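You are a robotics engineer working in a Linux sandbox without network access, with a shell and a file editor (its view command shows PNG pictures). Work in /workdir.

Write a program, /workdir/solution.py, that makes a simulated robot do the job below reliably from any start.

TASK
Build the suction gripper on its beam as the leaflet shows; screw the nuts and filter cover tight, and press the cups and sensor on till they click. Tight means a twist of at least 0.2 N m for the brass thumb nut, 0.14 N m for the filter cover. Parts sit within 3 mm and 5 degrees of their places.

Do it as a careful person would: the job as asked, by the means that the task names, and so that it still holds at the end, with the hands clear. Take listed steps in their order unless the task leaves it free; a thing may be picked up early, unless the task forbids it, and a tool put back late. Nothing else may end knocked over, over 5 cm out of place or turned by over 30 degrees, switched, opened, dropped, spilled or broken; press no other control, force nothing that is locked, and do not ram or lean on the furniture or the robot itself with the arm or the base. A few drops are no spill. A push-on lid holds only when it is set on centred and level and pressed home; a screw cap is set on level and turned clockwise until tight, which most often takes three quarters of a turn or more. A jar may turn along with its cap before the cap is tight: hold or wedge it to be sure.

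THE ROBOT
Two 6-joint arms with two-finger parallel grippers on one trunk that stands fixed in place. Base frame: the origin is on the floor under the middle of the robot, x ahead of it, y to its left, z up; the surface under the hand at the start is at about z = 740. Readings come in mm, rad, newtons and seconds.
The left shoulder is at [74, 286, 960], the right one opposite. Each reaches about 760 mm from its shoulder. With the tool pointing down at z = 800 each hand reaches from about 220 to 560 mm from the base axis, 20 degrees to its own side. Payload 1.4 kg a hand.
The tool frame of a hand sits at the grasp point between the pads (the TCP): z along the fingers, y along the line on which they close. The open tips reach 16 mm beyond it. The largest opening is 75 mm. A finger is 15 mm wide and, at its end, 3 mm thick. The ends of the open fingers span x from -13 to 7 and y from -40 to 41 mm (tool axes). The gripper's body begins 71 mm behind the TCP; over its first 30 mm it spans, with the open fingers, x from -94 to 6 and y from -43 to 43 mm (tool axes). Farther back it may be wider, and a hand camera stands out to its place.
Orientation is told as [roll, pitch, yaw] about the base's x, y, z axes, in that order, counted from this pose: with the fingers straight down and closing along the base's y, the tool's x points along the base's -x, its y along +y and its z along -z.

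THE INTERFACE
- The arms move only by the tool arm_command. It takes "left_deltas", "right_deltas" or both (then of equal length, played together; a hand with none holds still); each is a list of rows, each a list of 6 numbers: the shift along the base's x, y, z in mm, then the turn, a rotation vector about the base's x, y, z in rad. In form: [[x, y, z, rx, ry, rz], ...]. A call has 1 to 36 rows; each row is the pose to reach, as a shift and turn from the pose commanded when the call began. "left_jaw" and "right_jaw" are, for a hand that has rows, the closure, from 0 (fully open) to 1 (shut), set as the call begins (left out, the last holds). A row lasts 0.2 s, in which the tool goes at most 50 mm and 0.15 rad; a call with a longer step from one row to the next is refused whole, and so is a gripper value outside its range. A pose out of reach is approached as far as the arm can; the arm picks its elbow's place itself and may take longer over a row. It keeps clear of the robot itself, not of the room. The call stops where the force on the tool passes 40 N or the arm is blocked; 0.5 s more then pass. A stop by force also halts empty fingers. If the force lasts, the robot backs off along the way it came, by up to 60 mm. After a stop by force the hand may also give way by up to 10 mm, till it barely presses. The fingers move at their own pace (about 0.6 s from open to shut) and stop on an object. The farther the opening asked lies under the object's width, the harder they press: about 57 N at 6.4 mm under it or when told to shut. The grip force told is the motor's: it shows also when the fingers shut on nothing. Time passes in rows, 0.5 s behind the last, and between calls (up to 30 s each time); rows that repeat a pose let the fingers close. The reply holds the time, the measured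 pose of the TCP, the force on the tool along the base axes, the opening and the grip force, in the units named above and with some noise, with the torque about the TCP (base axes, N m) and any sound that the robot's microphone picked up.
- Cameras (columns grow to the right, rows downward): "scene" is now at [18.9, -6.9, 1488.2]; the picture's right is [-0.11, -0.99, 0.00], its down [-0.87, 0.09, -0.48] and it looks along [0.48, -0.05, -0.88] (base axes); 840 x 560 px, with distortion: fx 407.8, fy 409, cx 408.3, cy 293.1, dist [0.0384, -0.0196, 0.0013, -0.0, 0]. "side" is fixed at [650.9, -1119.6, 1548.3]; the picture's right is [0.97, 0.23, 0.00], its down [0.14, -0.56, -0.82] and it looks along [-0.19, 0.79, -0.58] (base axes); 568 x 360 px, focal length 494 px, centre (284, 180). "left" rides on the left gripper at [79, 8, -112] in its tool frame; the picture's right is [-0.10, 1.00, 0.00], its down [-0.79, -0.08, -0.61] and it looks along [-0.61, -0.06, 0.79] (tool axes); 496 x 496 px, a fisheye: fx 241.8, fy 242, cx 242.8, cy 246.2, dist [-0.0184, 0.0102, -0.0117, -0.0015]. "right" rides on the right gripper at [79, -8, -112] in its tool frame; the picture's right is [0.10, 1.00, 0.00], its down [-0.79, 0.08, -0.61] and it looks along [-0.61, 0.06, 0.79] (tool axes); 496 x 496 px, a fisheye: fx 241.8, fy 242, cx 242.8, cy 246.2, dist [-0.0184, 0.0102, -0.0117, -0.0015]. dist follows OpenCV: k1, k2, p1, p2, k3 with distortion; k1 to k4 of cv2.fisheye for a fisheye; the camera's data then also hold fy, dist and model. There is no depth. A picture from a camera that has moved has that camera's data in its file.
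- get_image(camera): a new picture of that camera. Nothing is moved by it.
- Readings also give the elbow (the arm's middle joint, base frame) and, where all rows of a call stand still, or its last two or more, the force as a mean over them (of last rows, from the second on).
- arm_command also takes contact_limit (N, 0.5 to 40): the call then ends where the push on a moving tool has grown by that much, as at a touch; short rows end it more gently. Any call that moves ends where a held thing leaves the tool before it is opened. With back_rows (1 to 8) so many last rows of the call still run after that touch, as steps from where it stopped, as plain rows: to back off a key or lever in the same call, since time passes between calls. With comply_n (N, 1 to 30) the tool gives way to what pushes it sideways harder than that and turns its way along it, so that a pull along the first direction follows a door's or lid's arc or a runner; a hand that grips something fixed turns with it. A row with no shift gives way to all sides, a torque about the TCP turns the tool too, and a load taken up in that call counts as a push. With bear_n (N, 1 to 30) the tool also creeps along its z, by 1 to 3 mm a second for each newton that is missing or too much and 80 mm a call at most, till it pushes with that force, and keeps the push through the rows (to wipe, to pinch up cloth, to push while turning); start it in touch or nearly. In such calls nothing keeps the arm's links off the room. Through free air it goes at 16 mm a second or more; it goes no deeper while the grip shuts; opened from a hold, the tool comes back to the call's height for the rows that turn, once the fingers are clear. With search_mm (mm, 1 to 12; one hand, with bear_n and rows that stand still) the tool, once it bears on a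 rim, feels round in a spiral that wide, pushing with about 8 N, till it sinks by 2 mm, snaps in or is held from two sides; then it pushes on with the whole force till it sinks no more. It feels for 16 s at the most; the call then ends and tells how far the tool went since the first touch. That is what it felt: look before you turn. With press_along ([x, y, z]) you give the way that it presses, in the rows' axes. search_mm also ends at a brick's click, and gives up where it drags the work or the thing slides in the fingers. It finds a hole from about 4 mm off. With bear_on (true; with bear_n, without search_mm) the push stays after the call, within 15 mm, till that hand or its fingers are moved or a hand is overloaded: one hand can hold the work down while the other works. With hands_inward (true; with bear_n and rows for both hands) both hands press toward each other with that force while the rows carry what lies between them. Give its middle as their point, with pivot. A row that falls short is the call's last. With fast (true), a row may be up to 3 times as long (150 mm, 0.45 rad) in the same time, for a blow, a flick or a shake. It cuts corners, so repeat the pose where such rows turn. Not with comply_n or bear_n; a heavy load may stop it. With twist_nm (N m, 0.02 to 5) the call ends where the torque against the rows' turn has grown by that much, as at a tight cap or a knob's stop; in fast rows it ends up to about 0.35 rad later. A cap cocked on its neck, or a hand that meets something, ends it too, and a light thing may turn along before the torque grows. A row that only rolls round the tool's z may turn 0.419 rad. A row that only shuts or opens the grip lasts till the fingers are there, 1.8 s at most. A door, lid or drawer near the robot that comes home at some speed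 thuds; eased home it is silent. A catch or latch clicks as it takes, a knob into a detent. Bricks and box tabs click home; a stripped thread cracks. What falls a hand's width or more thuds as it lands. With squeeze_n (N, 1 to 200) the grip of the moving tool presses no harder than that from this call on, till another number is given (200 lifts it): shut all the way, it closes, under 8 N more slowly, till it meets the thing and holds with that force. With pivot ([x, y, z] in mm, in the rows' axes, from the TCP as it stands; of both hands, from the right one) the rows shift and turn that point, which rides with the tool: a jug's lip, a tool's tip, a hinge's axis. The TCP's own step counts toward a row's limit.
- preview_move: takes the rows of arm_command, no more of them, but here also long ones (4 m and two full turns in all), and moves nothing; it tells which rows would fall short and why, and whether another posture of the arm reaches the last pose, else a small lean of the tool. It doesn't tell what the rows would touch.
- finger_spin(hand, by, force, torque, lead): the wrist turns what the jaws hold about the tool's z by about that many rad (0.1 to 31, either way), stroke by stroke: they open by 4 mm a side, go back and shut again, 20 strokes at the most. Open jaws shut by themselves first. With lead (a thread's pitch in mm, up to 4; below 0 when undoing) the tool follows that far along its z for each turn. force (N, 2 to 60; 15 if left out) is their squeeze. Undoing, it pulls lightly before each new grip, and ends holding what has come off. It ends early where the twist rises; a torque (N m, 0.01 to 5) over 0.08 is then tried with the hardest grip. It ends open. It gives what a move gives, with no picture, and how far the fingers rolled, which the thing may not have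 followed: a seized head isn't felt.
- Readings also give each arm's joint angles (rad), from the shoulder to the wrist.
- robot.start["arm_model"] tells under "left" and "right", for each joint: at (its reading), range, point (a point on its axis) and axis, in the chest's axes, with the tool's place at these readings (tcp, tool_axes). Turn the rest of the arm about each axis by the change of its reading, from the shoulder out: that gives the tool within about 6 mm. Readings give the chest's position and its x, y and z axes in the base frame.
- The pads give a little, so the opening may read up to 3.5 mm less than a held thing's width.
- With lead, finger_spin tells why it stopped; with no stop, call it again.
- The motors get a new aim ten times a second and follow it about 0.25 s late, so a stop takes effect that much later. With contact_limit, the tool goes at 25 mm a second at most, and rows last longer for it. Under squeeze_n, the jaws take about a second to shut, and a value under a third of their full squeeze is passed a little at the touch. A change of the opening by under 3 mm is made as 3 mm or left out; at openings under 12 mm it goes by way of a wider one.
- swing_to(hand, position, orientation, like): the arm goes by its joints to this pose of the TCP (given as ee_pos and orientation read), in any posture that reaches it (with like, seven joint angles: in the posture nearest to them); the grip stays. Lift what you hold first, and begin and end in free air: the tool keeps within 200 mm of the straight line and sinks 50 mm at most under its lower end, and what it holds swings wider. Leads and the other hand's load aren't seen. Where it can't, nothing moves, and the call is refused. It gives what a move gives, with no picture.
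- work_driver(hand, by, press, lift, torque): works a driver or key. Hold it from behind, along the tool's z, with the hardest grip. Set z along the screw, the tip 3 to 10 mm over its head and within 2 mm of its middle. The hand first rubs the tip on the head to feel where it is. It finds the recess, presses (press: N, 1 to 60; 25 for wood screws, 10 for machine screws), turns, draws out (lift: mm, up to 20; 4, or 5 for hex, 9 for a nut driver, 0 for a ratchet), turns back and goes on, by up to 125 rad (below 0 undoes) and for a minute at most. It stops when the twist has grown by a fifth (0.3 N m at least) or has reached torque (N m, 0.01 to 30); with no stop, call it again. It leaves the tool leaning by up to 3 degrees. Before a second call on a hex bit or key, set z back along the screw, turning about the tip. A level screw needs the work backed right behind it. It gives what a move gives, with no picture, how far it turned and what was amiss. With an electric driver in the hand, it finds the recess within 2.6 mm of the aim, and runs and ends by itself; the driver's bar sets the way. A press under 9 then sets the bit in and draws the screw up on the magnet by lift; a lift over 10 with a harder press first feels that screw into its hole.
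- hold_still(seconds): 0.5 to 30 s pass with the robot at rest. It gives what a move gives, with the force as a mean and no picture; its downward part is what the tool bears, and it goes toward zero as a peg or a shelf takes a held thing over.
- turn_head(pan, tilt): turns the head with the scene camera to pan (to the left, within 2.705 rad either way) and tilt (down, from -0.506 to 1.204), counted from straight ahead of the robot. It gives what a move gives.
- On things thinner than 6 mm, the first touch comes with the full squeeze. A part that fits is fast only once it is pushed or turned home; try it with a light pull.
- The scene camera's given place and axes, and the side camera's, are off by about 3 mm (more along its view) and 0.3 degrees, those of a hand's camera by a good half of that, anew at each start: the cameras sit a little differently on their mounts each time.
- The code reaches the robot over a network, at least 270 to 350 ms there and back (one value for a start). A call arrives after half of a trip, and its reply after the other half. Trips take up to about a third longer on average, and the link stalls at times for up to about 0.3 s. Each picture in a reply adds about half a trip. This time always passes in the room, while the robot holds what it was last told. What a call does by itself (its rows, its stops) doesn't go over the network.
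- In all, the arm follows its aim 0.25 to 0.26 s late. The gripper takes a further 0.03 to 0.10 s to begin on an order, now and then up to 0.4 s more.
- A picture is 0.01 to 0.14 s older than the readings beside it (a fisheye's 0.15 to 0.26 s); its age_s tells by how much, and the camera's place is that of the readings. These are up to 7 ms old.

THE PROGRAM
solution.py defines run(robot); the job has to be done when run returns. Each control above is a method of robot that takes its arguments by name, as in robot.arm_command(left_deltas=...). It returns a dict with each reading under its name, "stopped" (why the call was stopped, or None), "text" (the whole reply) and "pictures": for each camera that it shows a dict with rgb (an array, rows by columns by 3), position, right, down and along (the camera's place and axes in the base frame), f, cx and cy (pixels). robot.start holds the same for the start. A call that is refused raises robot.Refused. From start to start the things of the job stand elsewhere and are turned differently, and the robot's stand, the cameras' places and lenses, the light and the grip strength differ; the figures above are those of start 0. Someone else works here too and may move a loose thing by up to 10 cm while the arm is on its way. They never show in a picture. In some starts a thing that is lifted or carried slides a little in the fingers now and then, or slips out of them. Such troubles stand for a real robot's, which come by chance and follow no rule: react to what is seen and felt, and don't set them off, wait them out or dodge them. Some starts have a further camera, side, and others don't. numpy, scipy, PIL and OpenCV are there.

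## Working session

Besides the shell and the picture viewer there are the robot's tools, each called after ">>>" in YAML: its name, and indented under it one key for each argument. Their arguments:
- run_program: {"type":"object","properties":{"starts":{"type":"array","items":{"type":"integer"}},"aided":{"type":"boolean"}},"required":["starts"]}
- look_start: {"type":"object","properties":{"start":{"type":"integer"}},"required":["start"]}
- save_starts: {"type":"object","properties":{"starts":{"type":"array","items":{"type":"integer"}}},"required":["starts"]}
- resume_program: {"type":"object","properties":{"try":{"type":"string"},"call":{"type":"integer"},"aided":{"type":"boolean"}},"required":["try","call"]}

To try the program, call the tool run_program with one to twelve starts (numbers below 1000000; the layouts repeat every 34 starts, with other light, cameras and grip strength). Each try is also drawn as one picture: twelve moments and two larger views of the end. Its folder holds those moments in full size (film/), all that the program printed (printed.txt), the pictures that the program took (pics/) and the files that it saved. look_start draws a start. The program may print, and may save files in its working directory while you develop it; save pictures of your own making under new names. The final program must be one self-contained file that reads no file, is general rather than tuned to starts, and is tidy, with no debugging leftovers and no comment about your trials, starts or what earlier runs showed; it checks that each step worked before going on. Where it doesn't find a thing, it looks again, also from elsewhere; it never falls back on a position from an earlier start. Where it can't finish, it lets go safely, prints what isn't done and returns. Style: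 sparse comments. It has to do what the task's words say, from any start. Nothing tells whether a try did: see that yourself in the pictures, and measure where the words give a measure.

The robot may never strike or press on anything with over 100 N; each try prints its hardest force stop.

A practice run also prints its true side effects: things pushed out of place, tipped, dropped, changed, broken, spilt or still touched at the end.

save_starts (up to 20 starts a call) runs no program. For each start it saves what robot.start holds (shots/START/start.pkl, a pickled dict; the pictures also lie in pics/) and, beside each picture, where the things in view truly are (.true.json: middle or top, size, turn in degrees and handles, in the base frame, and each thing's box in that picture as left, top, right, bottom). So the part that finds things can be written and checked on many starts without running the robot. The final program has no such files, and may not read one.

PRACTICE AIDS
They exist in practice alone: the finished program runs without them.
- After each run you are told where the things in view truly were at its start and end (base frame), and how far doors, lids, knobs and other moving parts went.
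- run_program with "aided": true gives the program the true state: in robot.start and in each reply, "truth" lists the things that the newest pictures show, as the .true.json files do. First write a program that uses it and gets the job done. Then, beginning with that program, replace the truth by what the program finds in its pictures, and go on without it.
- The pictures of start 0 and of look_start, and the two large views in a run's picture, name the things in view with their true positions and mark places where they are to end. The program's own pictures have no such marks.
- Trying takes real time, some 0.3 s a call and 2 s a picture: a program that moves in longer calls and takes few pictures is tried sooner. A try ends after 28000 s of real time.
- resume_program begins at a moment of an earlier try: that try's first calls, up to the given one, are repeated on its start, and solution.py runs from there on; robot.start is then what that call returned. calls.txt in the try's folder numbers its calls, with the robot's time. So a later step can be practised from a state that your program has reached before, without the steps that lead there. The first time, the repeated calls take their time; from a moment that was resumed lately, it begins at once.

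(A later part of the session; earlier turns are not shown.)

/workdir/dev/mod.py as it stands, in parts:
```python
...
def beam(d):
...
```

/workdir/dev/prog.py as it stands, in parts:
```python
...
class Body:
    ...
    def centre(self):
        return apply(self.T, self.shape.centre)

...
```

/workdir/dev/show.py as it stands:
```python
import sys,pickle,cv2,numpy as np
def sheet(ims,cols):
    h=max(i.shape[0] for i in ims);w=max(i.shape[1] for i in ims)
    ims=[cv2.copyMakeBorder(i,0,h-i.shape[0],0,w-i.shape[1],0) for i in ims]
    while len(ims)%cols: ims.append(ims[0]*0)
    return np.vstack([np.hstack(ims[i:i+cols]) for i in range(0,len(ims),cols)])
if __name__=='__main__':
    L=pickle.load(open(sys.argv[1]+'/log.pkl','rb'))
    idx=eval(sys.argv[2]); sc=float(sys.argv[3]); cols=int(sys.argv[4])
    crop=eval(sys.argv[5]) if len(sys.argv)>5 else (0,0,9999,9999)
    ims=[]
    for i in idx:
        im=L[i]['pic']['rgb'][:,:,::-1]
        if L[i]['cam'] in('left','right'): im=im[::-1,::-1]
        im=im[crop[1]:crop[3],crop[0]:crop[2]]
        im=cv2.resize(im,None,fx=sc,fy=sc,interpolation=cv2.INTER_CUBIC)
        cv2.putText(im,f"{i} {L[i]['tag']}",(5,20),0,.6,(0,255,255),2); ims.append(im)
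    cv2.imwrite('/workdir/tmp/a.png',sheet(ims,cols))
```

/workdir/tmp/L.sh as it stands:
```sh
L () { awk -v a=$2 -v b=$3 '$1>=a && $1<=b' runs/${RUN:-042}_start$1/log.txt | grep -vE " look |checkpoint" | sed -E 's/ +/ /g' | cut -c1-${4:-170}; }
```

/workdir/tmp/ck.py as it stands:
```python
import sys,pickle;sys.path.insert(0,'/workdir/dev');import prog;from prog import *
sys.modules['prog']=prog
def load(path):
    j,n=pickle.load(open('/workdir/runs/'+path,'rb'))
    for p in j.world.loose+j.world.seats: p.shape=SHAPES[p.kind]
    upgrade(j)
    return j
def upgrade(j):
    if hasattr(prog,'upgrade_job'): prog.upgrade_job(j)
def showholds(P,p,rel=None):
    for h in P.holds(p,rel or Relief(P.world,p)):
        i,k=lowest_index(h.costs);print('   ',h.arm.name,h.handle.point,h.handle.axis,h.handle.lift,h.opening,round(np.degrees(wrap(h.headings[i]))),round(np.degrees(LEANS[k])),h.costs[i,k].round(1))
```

```bash
cd /workdir; export RUN=046; . tmp/L.sh; L 9 492 545 190 | grep -vE "look|checkpoint" | head -60; cat > tmp/s1.py <<'E'
from ck import *
import glob
for d in sorted(glob.glob('/workdir/runs/04[36]*')):
    f=min(glob.glob(d+'/ck/*.pkl'),key=lambda f:int(f.split('/')[-1][:-4]))
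    j=load(f[len('/workdir/runs/'):]);w=j.world
    for p in w.loose:
        if p.kind=='sensor': print(d[-12:],w.beam.p.round(),p.centre.round(),'axis z',p.T[:3,2].round(2),'y',p.T[:3,1].round(2),round(p.score,2))
E
cd tmp; python3 s1.py
```

```text
 492 1070.8 measure cover 0.79 122 [ 0.01 -0.1 -1.06 -0.4 1.74 -0.03]
 492 1070.8 ===== 11.6 sensor at [ 606. -113.] tilt 90 right h((0, 0, 20), 1, 0) o50 pick(3,30) -> [ 340. -320.] (-15,30)
 494 1076.0 refit sensor 0.51 72 [-0.71 -1.04 -0.2 0.22 0.3 0.22] [ 605.82 -113.34 749. ]
 496 1079.2 refit sensor 0.63 24 [ 0.28 1.5 -0.03 -0.09 0.04 0.01] [ 605.11 -114.38 748.8 ]
 496 1079.2 TROUBLE Moved('the sensor lies the other way up')
 498 1083.6 ===== 11.4 sensor at [ 605. -113.] tilt 90 right h((0, 0, 20), 1, 0) o50 pick(3,25) -> [ 467.5 -417.5] (-15,25)
 500 1087.4 refit sensor 0.76 43 [ 0.07 -0.82 -0.04 0.13 0.14 -0. ] [ 605.39 -112.88 748.78]
 502 1090.4 refit sensor 0.62 30 [ 0.19 0.09 0.04 -0.17 -0.14 -0. ] [ 605.46 -113.7 748.73]
 502 1090.4 TROUBLE Moved('the sensor lies the other way up')
 504 1094.8 ===== 11.9 sensor at [ 606. -114.] tilt 90 right h((0, 0, 20), 1, 0) o50 pick(3,25) -> [ 340. -320.] (0,25)
 506 1098.8 refit sensor 0.56 62 [ 0.18 -0.23 0.03 -0.02 0.08 -0.15] [ 605.65 -113.61 748.77]
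 508 1101.8 refit sensor 0.64 34 [ 0.06 0.18 -0.01 -0.2 -0.01 0.01] [ 605.84 -113.83 748.8 ]
 510 1106.1 at grasp [ 0.68 0.44 -0.73 0.12 -0.28 0.05]
 511 1108.2 closed 33.1 43.2 []
 514 1116.1 held sensor 0.84 81 [ 0.66 0.39 0.4 -0.16 0.86 -0.03] 33.1 range 0.0 -0.0
 517 1122.3 put 740.48 [-0.4 -0.5 4.9]
 521 1128.0 refit sensor 0.66 110 [ 1.38 -0.05 0.19 0.04 0.81 -0.25] [ 333.92 -319.83 749. ]
 521 1128.0 ===== 8.4 sensor at [ 335. -320.] tilt 91 right h((0, 0, 20), 1, 0) o50 pick(-0,-25) -> [470. 147.5] (15,55)
 523 1136.5 refit sensor 0.74 85 [-3.07 0.02 0.27 0.04 -0.05 0.43] [ 335.3 -319.88 749.19]
 525 1139.4 refit sensor 0.63 85 [-0.68 0.24 0.31 -0.02 -0.1 -0.19] [ 332.23 -319.86 749.47]
 532 1151.0 at grasp [-3.31 0.27 1.83 -0.07 1.06 0.13]
 533 1153.7 closed 33.4 43.3 []
 537 1164.2 held sensor 0.39 27 [ 0.26 0.21 0.57 0.22 -0.09 -0.07] 33.4 range 0.0 -0.0
 537 1164.2 slid? 0.59 17 [-0.12 0.67 0.04 -0.54 3. -0.15]
 537 1164.2 absent? sensor [474.42 146.3 772.25] 0.39 27.65 0.47
 537 1164.2 TROUBLE Moved('the sensor is not in the fingers')
/043_start14 [548. -21. 740.] [ 623. -125.  749.] axis z [ 0.55 -0.83  0.  ] y [ 0.83  0.55 -0.  ] 0.61
/043_start21 [547. -31. 740.] [ 326. -335.  749.] axis z [-0.8  0.6  0. ] y [-0.6 -0.8  0. ] 0.42
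/043_start22 [491.  31. 740.] [ 464. -353.  749.] axis z [ 1.    0.01 -0.  ] y [-0.01  1.    0.  ] 0.81
/043_start25 [536.  -9. 740.] [ 532. -425.  749.] axis z [ 0.22  0.98 -0.  ] y [-0.98  0.22  0.  ] 0.68
/043_start29 [497. -26. 740.] [ 294. -330.  749.] axis z [ 0.98 -0.19 -0.  ] y [ 0.19  0.98 -0.  ] 0.79
s/043_start3 [499.  35. 740.] [ 494. -365.  749.] axis z [-0.89  0.46  0.  ] y [-0.46 -0.89  0.  ] 0.7
/043_start33 [442. -22. 740.] [352. -64. 749.] axis z [ 0.32 -0.95 -0.  ] y [ 0.95  0.32 -0.  ] 0.67
/043_start36 [592. -25. 740.] [506. -37. 749.] axis z [-0.92 -0.38  0.  ] y [ 0.38 -0.92 -0.  ] 0.82
/043_start44 [445. -27. 740.] [ 285. -327.  749.] axis z [ 0.33  0.94 -0.  ] y [-0.94  0.33 -0.  ] 0.77
s/043_start5 [497.  28. 740.] [ 570. -105.  749.] axis z [-0.86  0.52  0.  ] y [-0.52 -0.86  0.  ] 0.56
/043_start57 [595. -17. 740.] [ 625. -389.  749.] axis z [ 0.98 -0.18 -0.  ] y [ 0.18  0.98 -0.  ] 0.79
s/043_start9 [547. -18. 740.] [ 605. -114.  749.] axis z [1.   0.06 0.  ] y [-0.06  1.    0.  ] 0.53
s/046_start1 [594.  32. 740.] [ 472. -273.  749.] axis z [-0.65  0.76 -0.  ] y [-0.76 -0.65  0.  ] 0.72
/046_start10 [445. -21. 740.] [ 286. -321.  749.] axis z [ 0.32  0.95 -0.  ] y [-0.95  0.32 -0.  ] 0.81
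/046_start12 [441.  30. 740.] [ 292. -242.  749.] axis z [-0.29  0.96 -0.  ] y [-0.96 -0.29  0.  ] 0.68
/046_start14 [548. -21. 740.] [ 622. -126.  749.] axis z [ 0.55 -0.84  0.  ] y [ 0.84  0.55 -0.  ] 0.61
/046_start17 [500. -17. 740.] [ 338. -400.  749.] axis z [ 0.62  0.78 -0.  ] y [-0.78  0.62  0.  ] 0.74
/046_start22 [491.  31. 740.] [ 465. -353.  749.] axis z [1.   0.02 0.  ] y [-0.02  1.    0.  ] 0.79
/046_start25 [536.  -9. 740.] [ 532. -425.  749.] axis z [ 0.21  0.98 -0.  ] y [-0.98  0.21  0.  ] 0.66
/046_start26 [546. -25. 740.] [ 614. -206.  749.] axis z [ 0.92  0.39 -0.  ] y [-0.39  0.92  0.  ] 0.72
/046_start27 [491. -20. 740.] [ 587. -119.  749.] axis z [0.12 0.99 0.  ] y [-0.99  0.12  0.  ] 0.53
s/046_start3 [499.  35. 740.] [ 494. -365.  749.] axis z [-0.89  0.46  0.  ] y [-0.46 -0.89  0.  ] 0.7
s/046_start5 [497.  28. 740.] [ 570. -104.  749.] axis z [-0.85  0.52  0.  ] y [-0.52 -0.85 -0.  ] 0.57
s/046_start9 [547. -18. 740.] [ 605. -114.  749.] axis z [ 1.    0.07 -0.  ] y [-0.07  1.    0.  ] 0.45
```

```bash
cd /workdir; export RUN=046; . tmp/L.sh; L 10 430 620 150 | grep -E "=====|closed|hover|read|twirl|TROUBLE|push|force|measure" | head -50; L 9 260 300 170 | grep -vE "look|checkpoint|pin" | head -40; cat tmp/p4.py
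```

```text
 430 927.2 ===== 0.6 sensor at [374. -54.] tilt 0 left h((0, 0, 20), 1, 0) o50 pick(0,20) -> SEAT [445. 177.] (0,20)
 441 950.4 closed 33.2 44.2 []
 451 966.7 hover [0.2 0. ] [ 1.8 0.05 12.5 ] [ 0.76 -0.01] []
 452 969.7 read [-2.88 1.51 8.21]
 453 969.7 twirl sensor [-1.39 1.15 9.11] 0.4 [ 4. -1.21 2.3 ] 33.2 []
 462 982.8 hover [-0.38 -0.25] [ 0.97 -0.16 10.85] [0.14 0.25] []
 463 985.8 read [-1.89 0.08 9.03]
 464 985.8 twirl sensor [-1.07 -0.25 9.29] 0.24 [ 4.4 -1.31 0.7 ] 33.2 []
 470 994.1 hover [ 2.5 -0.12] [ 3.49 0.01 10.84] [-0.14 -0.2 ] []
 471 997.7 read [0.42 0.49 7.74]
 472 997.7 twirl sensor [ 1.97 -0.67 8.89] 0.02 [ 3.5 -1.41 0.2 ] 33.2 []
 476 1003.9 hover [-2.38 0. ] [-0.56 -0.35 11.02] [0.22 0.26] []
 477 1006.9 read [-1.66 0.04 9.33]
 478 1006.9 twirl sensor [-1.87 -0.28 8.81] 0.19 [ 4. -0.71 2. ] 33.2 []
 485 1017.2 hover [2.12 0.75] [ 4.02 0.98 11.97] [-0.01 -0.25] []
 486 1020.3 read [0.06 0.85 8.16]
 487 1020.3 twirl sensor [0.57 0.88 8.14] 0.18 [ 3.5 -1.31 0.5 ] 33.2 []
 493 1028.8 hover [-3.62 0.25] [-1.99 0.5 11.22] [-0.19 0.1 ] []
 494 1032.4 read [-2.91 1.12 8.75]
 495 1032.4 twirl sensor [-3.41 0.96 8.4 ] 0.34 [ 2.6 -1.61 0.7 ] 33.2 []
 508 1051.2 hover [ 0.88 -1.38] [ 2.45 -1.63 10.31] [-0.3 -0.39] []
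 509 1054.2 read [-0.3 -1.27 7.64]
 510 1054.2 twirl sensor [ 0.55 -2.21 8.44] 0.09 [ 3.9 -1.91 0.6 ] 33.2 []
 517 1064.9 hover [ 5. -0.12] [ 6.49 0.16 11.78] [ 0.16 -0.65] []
 518 1068.0 read [ 3.61 -0.34 8.34]
 519 1068.0 twirl sensor [ 4.18 -0.47 8.82] 0.14 [ 3.6 -0.91 0.6 ] 33.2 []
 524 1074.8 hover [-0.62 1.5 ] [ 1.41 1.61 11.03] [-0.22 -0.05] []
 525 1078.3 read [-0.9 2.31 7.95]
 526 1078.3 twirl sensor [-0.38 2.09 8.13] 0.17 [ 3. -1.61 1.6 ] 33.2 []
 532 1087.5 hover [-2.5 -1.25] [-0.53 -1.42 11.3 ] [ 0.35 -0.13] []
 533 1090.5 read [-3.91 -0.8 7.77]
 534 1090.5 twirl sensor [-3. -1.95 8.61] 0.31 [ 2.9 -1.11 0.4 ] 33.2 []
 535 1092.8 TROUBLE Trouble('the sensor does not find its pin')
 538 1096.5 ===== unload 6.2 sensor at [441. 174.] tilt 0 left h((0, 0, 20), 1, 0) o48 pick(0,20) -> [530. 302.5] (45,20)
 548 1114.3 ===== 2.8 sensor at [533. 304.] tilt 0 left h((0, 0, 20), 0, 0) o34 pick(-47,20) -> SEAT [445. 177.] (-90,20)
 556 1130.3 closed 17.2 39.0 []
 567 1147.3 hover [-2.4 -0.19] [-1.14 -0.17 12.07] [ 0.55 -0.26] []
 568 1150.3 read [-4.14 -3.17 8.07]
 569 1150.3 twirl sensor [-3.95 -2.77 8.41] 0.45 [ 0.69 -3.7 2.8 ] 17.2 []
 574 1158.2 hover [-2.62 0.25] [-1.07 -0.06 11.45] [0.04 0.57] []
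 575 1161.2 read [-3.73 -0.88 8.47]
 576 1161.2 twirl sensor [-3.79 -0.31 8.73] 0.5 [ 0.39 -3.7 2.2 ] 17.2 []
 581 1168.3 hover [-0.12 -0.12] [ 0.96 -0.21 11.94] [-0.03 0.05] []
 582 1171.9 read [-1.08 -1.54 9.08]
 583 1171.9 twirl sensor [-1.13 -1.59 9.05] 0.34 [-0.81 -3.2 3. ] 17.2 []
 591 1184.0 hover [-5. 0.] [-3.38 -0.01 12.16] [-0.12 -0.37] []
 592 1187.0 read [-4.98 -3.05 8.78]
 593 1187.0 twirl sensor [-4.57 -3.36 8.89] 0.66 [-0.61 -3.1 3.3 ] 17.2 []
 597 1192.7 hover [-5. 0.75] [-3.74 0.6 11.42] [ 0.1 -0.17] []
 598 1196.4 read [-5.48 -1.59 7.94]
 260 612.6 measure cup 0.83 89 [ 0.4 0.48 0.37 -0.61 0.81 -0. ]
 260 612.6 pressed True 0.37 [([599.0, 25.0, 825.0], 0, -87.0, [814.0, 837.0])]
 260 612.6 ===== 0.1 cup at [287. 6.] tilt 0 left h((0, 0, 13), None, 0) o39 pick(-52,20) -> SEAT [491. 28.] (-30,20)
 262 617.9 refit cup 0.68 82 [ 0.37 -3.2 0.62 -0. -0. -0. ] [287.03 6.23 751.53]
 262 617.9 absent? cup [303.85 -51.2 751.53] 0.11 65.1 0.94
 264 620.9 refit cup 0.6 95 [ 0.31 -0.28 0.24 -0. 0. 0. ] [287.39 3.03 752.14]
 264 620.9 absent? cup [303.85 -51.2 751.53] 0.07 60.17 0.93
 265 623.5 at grasp [ 1.18 -0.2 -0.15 -0.08 -0.09 0.19]
 266 625.7 closed 20.6 1.3 [([284.0, 1.0, 751.0], 0, 32.0, [740.0, 763.0])]
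 269 631.1 held cup 0.87 85 [ 0.29 -0.51 0.5 -0.39 -0.58 -0. ] 20.6 range -1.25 -0.61
 271 633.8 search 0.61 996 0.7 1020 [-1.42 2.09 0.23 0.21 -0.26 0.24]
 271 633.8 held cup 0.87 86 [ 0.38 -0.45 -0.47 -0.1 -0.04 0. ] 20.6 range -0.53 -0.62
 276 640.8 held cup 0.89 86 [ 0.39 -0.31 -0.42 0.02 0.04 0. ] 20.6 range -0.53 -0.63
 281 647.4 held cup 0.9 85 [ 0.44 -0.31 -0.44 0.03 -0.01 -0. ] 20.6 range -0.46 -0.63
 285 652.6 held cup 0.88 86 [ 0.51 -0.36 -0.51 -0.02 -0.05 -0. ] 20.6 range -0.41 -0.62
 288 656.2 held cup 0.89 86 [ 0.41 -0.27 -0.38 -0.02 -0.03 -0. ] 20.6 range -0.54 -0.63
 288 656.2 hover [-0.01 -0.04] [-0.55 -0.24] [ 0.37 -0.27 11.11] [ 0.75 -0.38] [([486.0, 24.0, 834.0], 1, 54.0, [822.0, 845.0])]
 290 658.5 held cup 0.88 84 [ 0.04 -0.02 0.45 -0.05 -0.14 -0. ] 20.6 range -1.37 -0.63
 290 658.5 TAP [-0.01 -0.04] [-0.55 -0.24] [-0.09 -0.16 9.86] 9.78 [ 0.81 -0.43] [([485.0, 24.0, 833.0], 1, 54.0, [822.0, 845.0])]
 292 660.9 held cup 0.3 82 [ 0.02 -0.14 0.74 0.18 0.26 0. ] 20.6 range -1.47 -0.63
 292 660.9 slid? 0.85 76 [-0.27 -0.19 3.72 -3.94 -6.14 -0.09]
 292 660.9 TAP [-0.01 -0.04] [-0.55 -0.24] [ 0.55 -0.49 9.96] 10.44 [-6.06 -0.1 ] [([484.0, 25.0, 833.0], 8, 52.0, [820.0, 845.0])]
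 292 660.9 touched [ 1.6 -0.38]
from ck import *
import glob
def simulate(w,arms,show):
    n=0;t0=time.time()
    for kind in NEEDED:
        while any(not s.filled for s in w.seats if s.kind==kind):
            t=time.time();P=Planner(w,arms);m=P.next_move(kind);n+=1
            if m.part is None or n>60: print('STUCK',kind,[p.centre.round() for p in w.loose if p.kind==kind]);return
            extra='';line=describe(m)
            if m.seat:
                m.seat.filled=True;w.loose.remove(m.part)
                try:
                    if kind in('nut','cover'): a,l,h0,h1=Planner(w,arms).sweep(m.seat,HANDLES[kind][0].width+13);extra=f'sweep {a.name} {np.degrees([l,h0,h1]).round()}'
                    if kind in('cup','sensor'): a,h,l=Planner(w,arms).stance(m.seat.p+UP*22,m.seat);extra=f'press {a.name} {np.degrees([h,l]).round()}'
                except Trouble as e: extra='TROUBLE '+str(e)
            else:
                D=grasp_pose(np.r_[m.spot,750],m.end_heading,m.end_lean)@inv(grasp_pose(m.hold.point,m.heading,m.lean));T=D@m.part.T
                R=T[:3,:3]
                if R[2,2]>.9: R=rz(yaw_of(T))
                else: ax=np.cross(R[:,2],UP);R=expm(-unit(ax)*np.arcsin(R[2,2]))@R
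                new=w.resting(m.part.kind,R,apply(T,m.part.shape.centre)[:2]);w.loose[w.loose.index(m.part)]=new
            if m.cost>show or 'TROUBLE' in extra or m.hold.handle.reach!=GRIP: print(line,extra,f'{time.time()-t:.1f}s')
    print('moves',n,'time',round(time.time()-t0))
if __name__=='__main__':
  for run in sys.argv[2:]:
    f=min(glob.glob(f'/workdir/runs/{run}/ck/*.pkl'),key=lambda f:int(f.split('/')[-1][:-4]))
    j=load(f[len('/workdir/runs/'):]);w=j.world;print('=====',run,w.beam.p[:2].round(),{k:w.missing(k) for k in NEEDED if w.missing(k)})
    simulate(w,j.arms,float(sys.argv[1]))
```

```bash
cd /workdir; export RUN=046; . tmp/L.sh; L 9 293 312 170 | grep -vE "checkpoint" | head -40; L 10 598 620 150 | grep -E "=====|closed|hover|read|twirl|TROUBLE|push|force|measure"; for s in 25 22 5 17 27 3 12 1; do echo == $s; awk '/===== .*sensor/{f=1} f' runs/046_start$s/log.txt | grep -E "=====|hover|twirl|force|measure" | cut -c1-130; done
```

```text
 301 674.0 held cup 0.78 77 [-2.16 1.47 2.55 -0.57 -0.49 -0.08] 20.4 range -4.9 -0.62
 301 674.0 pin 0.52 28 [-0.12 -1.49 -0. ]
 305 679.3 held cup 0.8 75 [-2.2 1.51 2.16 -0.3 -0.14 -0.06] 20.4 range -4.67 -0.62
 305 679.3 pin 0.42 18 [-0.17 -0.2 -0.16]
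 305 679.3 hover [0. 0.] [ 0.08 -0.1 ] [ 0.92 -0.14 10.78] [-6.62 0.28] [([483.0, 26.0, 836.0], 8, 52.0, [823.0, 848.0])]
 307 681.6 held cup 0.04 69 [-0.9 0.61 0.85 0.02 0.02 0. ] 20.4 range -2.48 -0.63
 307 681.6 slid? 0.52 71 [ 1.05 -0.73 -4.28 -2.47 -4.18 -0.06]
 307 681.6 pin 0.0 0 [0. 0. 0.]
 307 681.6 TAP [0. 0.] [ 0.08 -0.1 ] [-0.45 -0.04 0.75] 0.33 [-10.6 0.31] [([479.0, 28.0, 829.0], 41, 39.0, [811.0, 846.0])]
 309 685.3 ! heard=thud
 311 687.7 measure cup 0.02 77 [-0.02 -0.02 1.46 0. -0. 0. ]
 311 687.7 absent? cup [490.85 28.33 826.08] 0.02 77.0 0.0
 598 1196.4 read [-5.48 -1.59 7.94]
 599 1196.4 twirl sensor [-4.83 -0.81 8.78] 0.48 [-0.11 -3.1 2.3 ] 17.2 []
 607 1208.6 hover [-0.62 0.75] [ 0.62 0.68 10.88] [0.14 0.27] []
 608 1211.6 read [-0.64 -1.64 3. ]
 609 1211.6 twirl sensor [-0.13 -0.5 3.82] 0.36 [ 0.89 -3. 0.1 ] 17.2 []
 610 1213.9 push 0 [1.65 0.42 0.53] [-1.16 0.51 10.37]
 611 1215.6 push 0 [ 0.63 -0.68 0.36] [2.41 3.52 5.02]
 612 1215.6 twirl sensor [ 0.6 -0.34 0.56] 0.53 [2.41 3.52 5.02] 17.2 []
 613 1219.4 force 19 0.1 [0.04 0.15 0.09] [ 0.61 -0.9 4.4 ]
 614 1222.7 force 23 0.1 [ 0.28 1.09 -0.09] [0.8 0.7 0.5]
 618 1227.9 measure sensor 0.85 142 [-0.02 -0.14 -0.07 1.17 -0.39 -0.77]
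== 25
 406  893.1 =====  10.0 sensor    at [ 532. -425.] tilt 90 right h((0, 0, 20), 1, 0) o50 pick(78,-25) -> [460.  -57.5] (-15,55)
 425  939.5 =====   0.3 sensor    at [459. -57.] tilt 0 left h((0, 0, 20), 1, 0) o50 pick(-14,20) -> SEAT [536. 189.] (0,20)
 443  979.0 hover [0.2 0. ] [ 1.69  0.03 10.27] [ 0.75 -0.21] []
 445  982.0 twirl sensor [1.07 0.56 0.9 ] 0.15 [ 6.99 -1.23 -0.2 ] 33.2 []
 448  986.0 twirl sensor [1.37 0.75 0.18] 0.22 [-1.32  1.56  1.83] 33.2 []
 449  989.8   force 19 0.1 [ 0.56 -0.15  0.1 ] [1.2  0.19 4.4 ]
 450  993.1   force 23 0.1 [ 0.26 -0.07 -1.15] [-2.89  0.92  0.2 ]
 454  998.7   measure sensor 0.89 128 [ 0.25  0.21 -0.22 -0.02  1.76 -0.18]
== 22
 335  786.5 =====  10.7 sensor    at [ 465. -352.] tilt 90 right h((0, 0, 20), 1, 0) o50 pick(1,20) -> [ 345. -290.] (0,20)
 350  824.8 =====   8.5 sensor    at [ 339. -290.] tilt 91 right h((0, 0, 20), 1, 0) o50 pick(0,-25) -> [305.  40.] (75,55)
 367  862.8 =====   0.7 sensor    at [308.  46.] tilt 0 left h((0, 0, 20), 1, 0) o50 pick(-104,20) -> SEAT [491. 229.] (0,20)
 384  900.8 hover [0.2 0. ] [ 2.03 -0.32 11.81] [0.1  0.24] []
 386  904.5 twirl sensor [-0.97  0.32  7.11] 0.17 [ 3.9 -0.   0.7] 33.2 []
 391  912.3 hover [-1.12  0.  ] [ 0.44  0.09 10.72] [ 0.06 -0.08] []
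 393  915.4 twirl sensor [-2.55  0.53  7.24] 0.18 [3.7 0.6 1.4] 33.2 []
 406  935.2 hover [2.25 0.  ] [ 3.14 -0.35  9.97] [0.04 0.02] []
 408  938.2 twirl sensor [1.77 0.1  3.62] 0.22 [ 5.9 -1.4 -0.3] 33.2 []
 411  942.2 twirl sensor [1.9  0.16 0.54] 0.48 [ 0.37 -0.02  1.23] 33.2 []
 412  946.1   force 19 0.1 [ 0.39  0.04 -0.33] [ 0.8  -0.39  2.9 ]
 416  951.5   measure sensor 0.82 142 [0.3  0.03 0.55 0.27 1.01 0.02]
== 5
 469 1005.4 =====  11.8 sensor    at [ 570. -105.] tilt 90 right h((0, 0, 20), 1, 0) o50 pick(-32,25) -> [ 610.  -267.5] (-15,25)
 489 1043.8 =====  11.5 sensor    at [ 613. -268.] tilt 90 right h((0, 0, 20), 1, 0) o50 pick(-15,50) -> [420. -50.] (120,-30)
 509 1086.6 =====   0.1 sensor    at [421. -52.] tilt 0 left h((0, 0, 20), 1, 0) o50 pick(-55,20) -> SEAT [498. 226.] (-0,20)
 529 1129.0 hover [0.2 0. ] [ 1.99  0.39 10.37] [ 0.06 -0.1 ] []
 531 1132.1 twirl sensor [1.39 0.09 4.32] 0.37 [ 5.91 -1.28 -0.7 ] 33.1 []
 534 1136.0 twirl sensor [1.72 0.39 0.32] 0.36 [ 4.92 -0.71  3.13] 33.1 []
 535 1139.8   force 19 0.1 [ 1.11 -0.17  0.44] [-2.3   0.49  3.9 ]
 536 1143.1   force 23 0.1 [ 0.83 -0.13 -0.26] [-0.1  0.2  1.8]
 540 1148.4   measure sensor 0.79 141 [ 0.39  0.09  0.46  0.33  1.37 -0.06]
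== 17
 396  884.8 =====   9.2 sensor    at [ 338. -400.] tilt 90 right h((0, 0, 20), 1, 0) o50 pick(52,-25) -> [425. -75.] (0,55)
 416  926.2 =====   0.5 sensor    at [428. -75.] tilt 0 left h((0, 0, 20), 1, 0) o50 pick(1,20) -> SEAT [501. 181.] (-0,20)
 428  957.8 =====   1.8 sensor    at [419. -14.] tilt 0 left h((0, 0, 20), 1, 0) o50 pick(5,35) -> SEAT [501. 181.] (-0,35)
 455 1004.7 hover [0.2 0. ] [ 1.82  0.02 11.89] [-0.84  1.29] []
 457 1007.8 twirl sensor [-0.5   0.95  5.31] 0.48 [ 5.01 -1.77 -0.2 ] 33.2 []
 460 1011.8 twirl sensor [-0.42  0.38  1.73] 1.07 [ 3.26 -1.76  3.79] 33.2 []
 461 1016.4   force 19 0.1 [ 1.26 -0.44  1.3 ] [-1.18 -1.12  4.5 ]
 462 1019.8   force 23 0.1 [ 1.54 -0.54  0.99] [-2.3  -0.13  6.7 ]
 466 1025.0   measure sensor 0.82 138 [ 0.09  0.15  0.31 -0.03  0.38 -0.31]
== 27
 355  801.8 =====  13.5 sensor    at [ 588. -119.] tilt 90 right h((0, 0, 20), 1, 0) o50 pick(83,35) -> [415.  -82.5] (15,35)
 378  847.0 =====  11.6 sensor    at [408. -84.] tilt 91 left h((0, 0, 20), 1, 0) o50 pick(13,15) -> [377.5 270. ] (0,15)
 396  905.4 =====   7.9 sensor    at [367. 270.] tilt 91 left h((0, 0, 20), 1, 0) o50 pick(-0,-25) -> [572.5 230. ] (-15,55)
 416  945.5 =====   0.2 sensor    at [574. 231.] tilt 0 left h((0, 0, 20), 1, 0) o50 pick(-15,20) -> SEAT [491. 178.] (-0,20)
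 431  969.6 hover [0.2 0. ] [ 2.21 -0.21 10.33] [0.34 0.31] []
 433  972.7 twirl sensor [0.18 0.42 4.49] 0.05 [ 5.5  -1.39 -0.2 ] 33.2 []
 436  976.4 twirl sensor [ 0.93 -0.37  0.08] 0.17 [-3.35  1.08  6.9 ] 33.2 []
 437  980.1   force 19 0.1 [ 0.47 -0.15  0.53] [-0.81  1.4   4.2 ]
 438  983.4   force 23 0.1 [ 0.47 -0.15  0.53] [-0.6 -0.   2.5]
 442  988.8   measure sensor 0.82 142 [ 0.3   0.05  0.36 -0.48  0.52  0.28]
== 3
 393  972.2 =====   9.0 sensor    at [ 493. -364.] tilt 90 right h((0, 0, 20), 1, 0) o50 pick(-27,55) -> [345.  55.] (-30,-25)
 410 1012.2 =====   0.1 sensor    at [348.  51.] tilt 0 left h((0, 0, 20), 1, 0) o50 pick(-30,20) -> SEAT [499. 233.] (-0,20)
 429 1050.2 hover [0.2 0. ] [ 1.8  -0.19 11.33] [-0.07 -0.3 ] []
 431 1053.3 twirl sensor [-1.69 -0.6   8.45] 0.56 [ 4.7  -1.39  1.5 ] 33.2 []
 438 1064.4 hover [1.38 0.12] [ 3.05  0.02 10.76] [ 0.4  -0.19] []
 440 1067.6 twirl sensor [1.52 0.33 4.05] 0.31 [ 5.1  -0.59  0.1 ] 33.2 []
 443 1071.5 twirl sensor [ 2.16 -0.17 -0.04] 0.43 [-3.27  0.39  6.71] 33.2 []
 444 1075.3   force 19 0.1 [ 0.76 -0.13  0.55] [-3.   -0.02  5.4 ]
 445 1078.6   force 23 0.1 [ 0.89 -0.16  0.17] [-1.   -0.11  4.1 ]
 449 1084.0   measure sensor 0.78 141 [ 0.35  0.14  0.51  0.14  1.43 -0.17]
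== 12
 516 1216.1 =====   9.9 sensor    at [ 291. -241.] tilt 90 right h((0, 0, 20), 1, 0) o50 pick(107,-30) -> [307.5  40. ] (90,50)
 534 1258.9 =====   0.4 sensor    at [304.  41.] tilt 0 left h((0, 0, 20), 1, 0) o50 pick(-89,20) -> SEAT [441. 228.] (0,20)
 556 1305.0 hover [0.2 0. ] [ 1.15  0.13 11.66] [ 0.11 -0.44] []
 558 1308.0 twirl sensor [-0.36  0.4   5.2 ] 0.31 [ 4.5  -1.41 -0.8 ] 33.2 []
 561 1312.3 twirl sensor [0.32 0.35 1.03] 0.13 [-2.62  1.57  7.16] 33.2 []
 562 1316.2   force 19 0.1 [-0.    0.   -0.24] [-1.5  0.4  5.7]
 563 1319.5   force 23 0.1 [-0.    0.   -0.25] [-1.71  1.79  4.8 ]
 567 1325.0   measure sensor 0.85 142 [ 0.22  0.21  0.61 -0.16  1.03 -0.25]
== 1
 475 1110.3 =====  10.5 sensor    at [ 472. -273.] tilt 90 right h((0, 0, 20), 1, 0) o50 pick(-49,45) -> [395.   52.5] (-45,-30)
 492 1149.0 =====   0.3 sensor    at [398.  48.] tilt 0 left h((0, 0, 20), 1, 0) o50 pick(-45,25) -> SEAT [594. 230.] (-0,25)
 513 1190.3 hover [0.2 0. ] [ 1.8  -0.01 11.26] [ 0.05 -0.37] []
 515 1193.5 twirl sensor [0.28 0.16 4.54] 0.28 [ 6.9  -1.07 -0.5 ] 33.3 []
 518 1197.6 twirl sensor [ 1.01 -0.05  0.61] 0.31 [ 3.18 -0.88  3.47] 33.3 []
 519 1201.6   force 19 0.1 [ 0.56 -0.08  0.15] [ 0.11 -0.7   2.5 ]
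 523 1207.1   measure sensor 0.86 142 [ 0.12 -0.04  0.74  0.06  0.38  0.14]
```

```bash
cd /workdir; cat dev/sv.py; ls runs/046_start10/v | tail -32 | tr '\n' ' '; python3 dev/sv.py 046_start10 "0453_held*,0472_held*,0519_held*,0569_held*" 3 2 110
```

```text
"""sv.py RUN "glob,glob" [k] [cols] [crop around first body, px] : overlays of saved views -> tmp/a.png"""
import sys,glob;sys.path.insert(0,'/workdir/dev')
from prog import *
from show import sheet
k=float(sys.argv[3]) if len(sys.argv)>3 else 2;cols=int(sys.argv[4]) if len(sys.argv)>4 else 3;crop=int(sys.argv[5]) if len(sys.argv)>5 else 0
ims=[]
for f in sorted(sum((glob.glob(f'/workdir/runs/{sys.argv[1]}/v/{g}.pkl') for g in sys.argv[2].split(',')),[])):
    v,Ts,shapes,others=pickle.load(open(f,'rb'));v.image=v.image.astype(np.float32);B=[Body(s[0],T,s[1]) if isinstance(s,tuple) else Body(s,T) for s,T in zip(shapes,Ts)]
    im=overlay(v,B if len(sys.argv)<7 else [],[o for o in others if all(norm(o.p-b.p)>1e-6 for b in B)],k)
    if crop:
        u=v.project(apply(B[0].T,B[0].shape.centre));u=(v.lens.size-1-u if v.lens.fisheye else u)
        im=cv2.getRectSubPix(im,(int(2*crop*k),int(2*crop*k)),tuple(float(x) for x in k*u))
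    cv2.putText(im,f.split('/')[-1][:-4],(5,18),0,.6,(0,255,255),2);ims.append(im)
cv2.imwrite('/workdir/tmp/a.png',sheet(ims,cols))
0484_held.pkl 0487_held.pkl 0493_held.pkl 0495_held.pkl 0503_held.pkl 0510_held.pkl 0515_held.pkl 0519_held.pkl 0524_held.pkl 0526_held.pkl 0530_held.pkl 0534_held.pkl 0538_held.pkl 0540_held.pkl 0548_refit.pkl 0550_refit.pkl 0552_refit.pkl 0559_held.pkl 0564_held.pkl 0569_held.pkl 0573_held.pkl 0576_held.pkl 0581_held.pkl 0583_held.pkl 0588_held.pkl 0593_held.pkl 0597_held.pkl 0599_held.pkl 0604_held.pkl 0609_held.pkl 0612_held.pkl 0618_measure.pkl 
```

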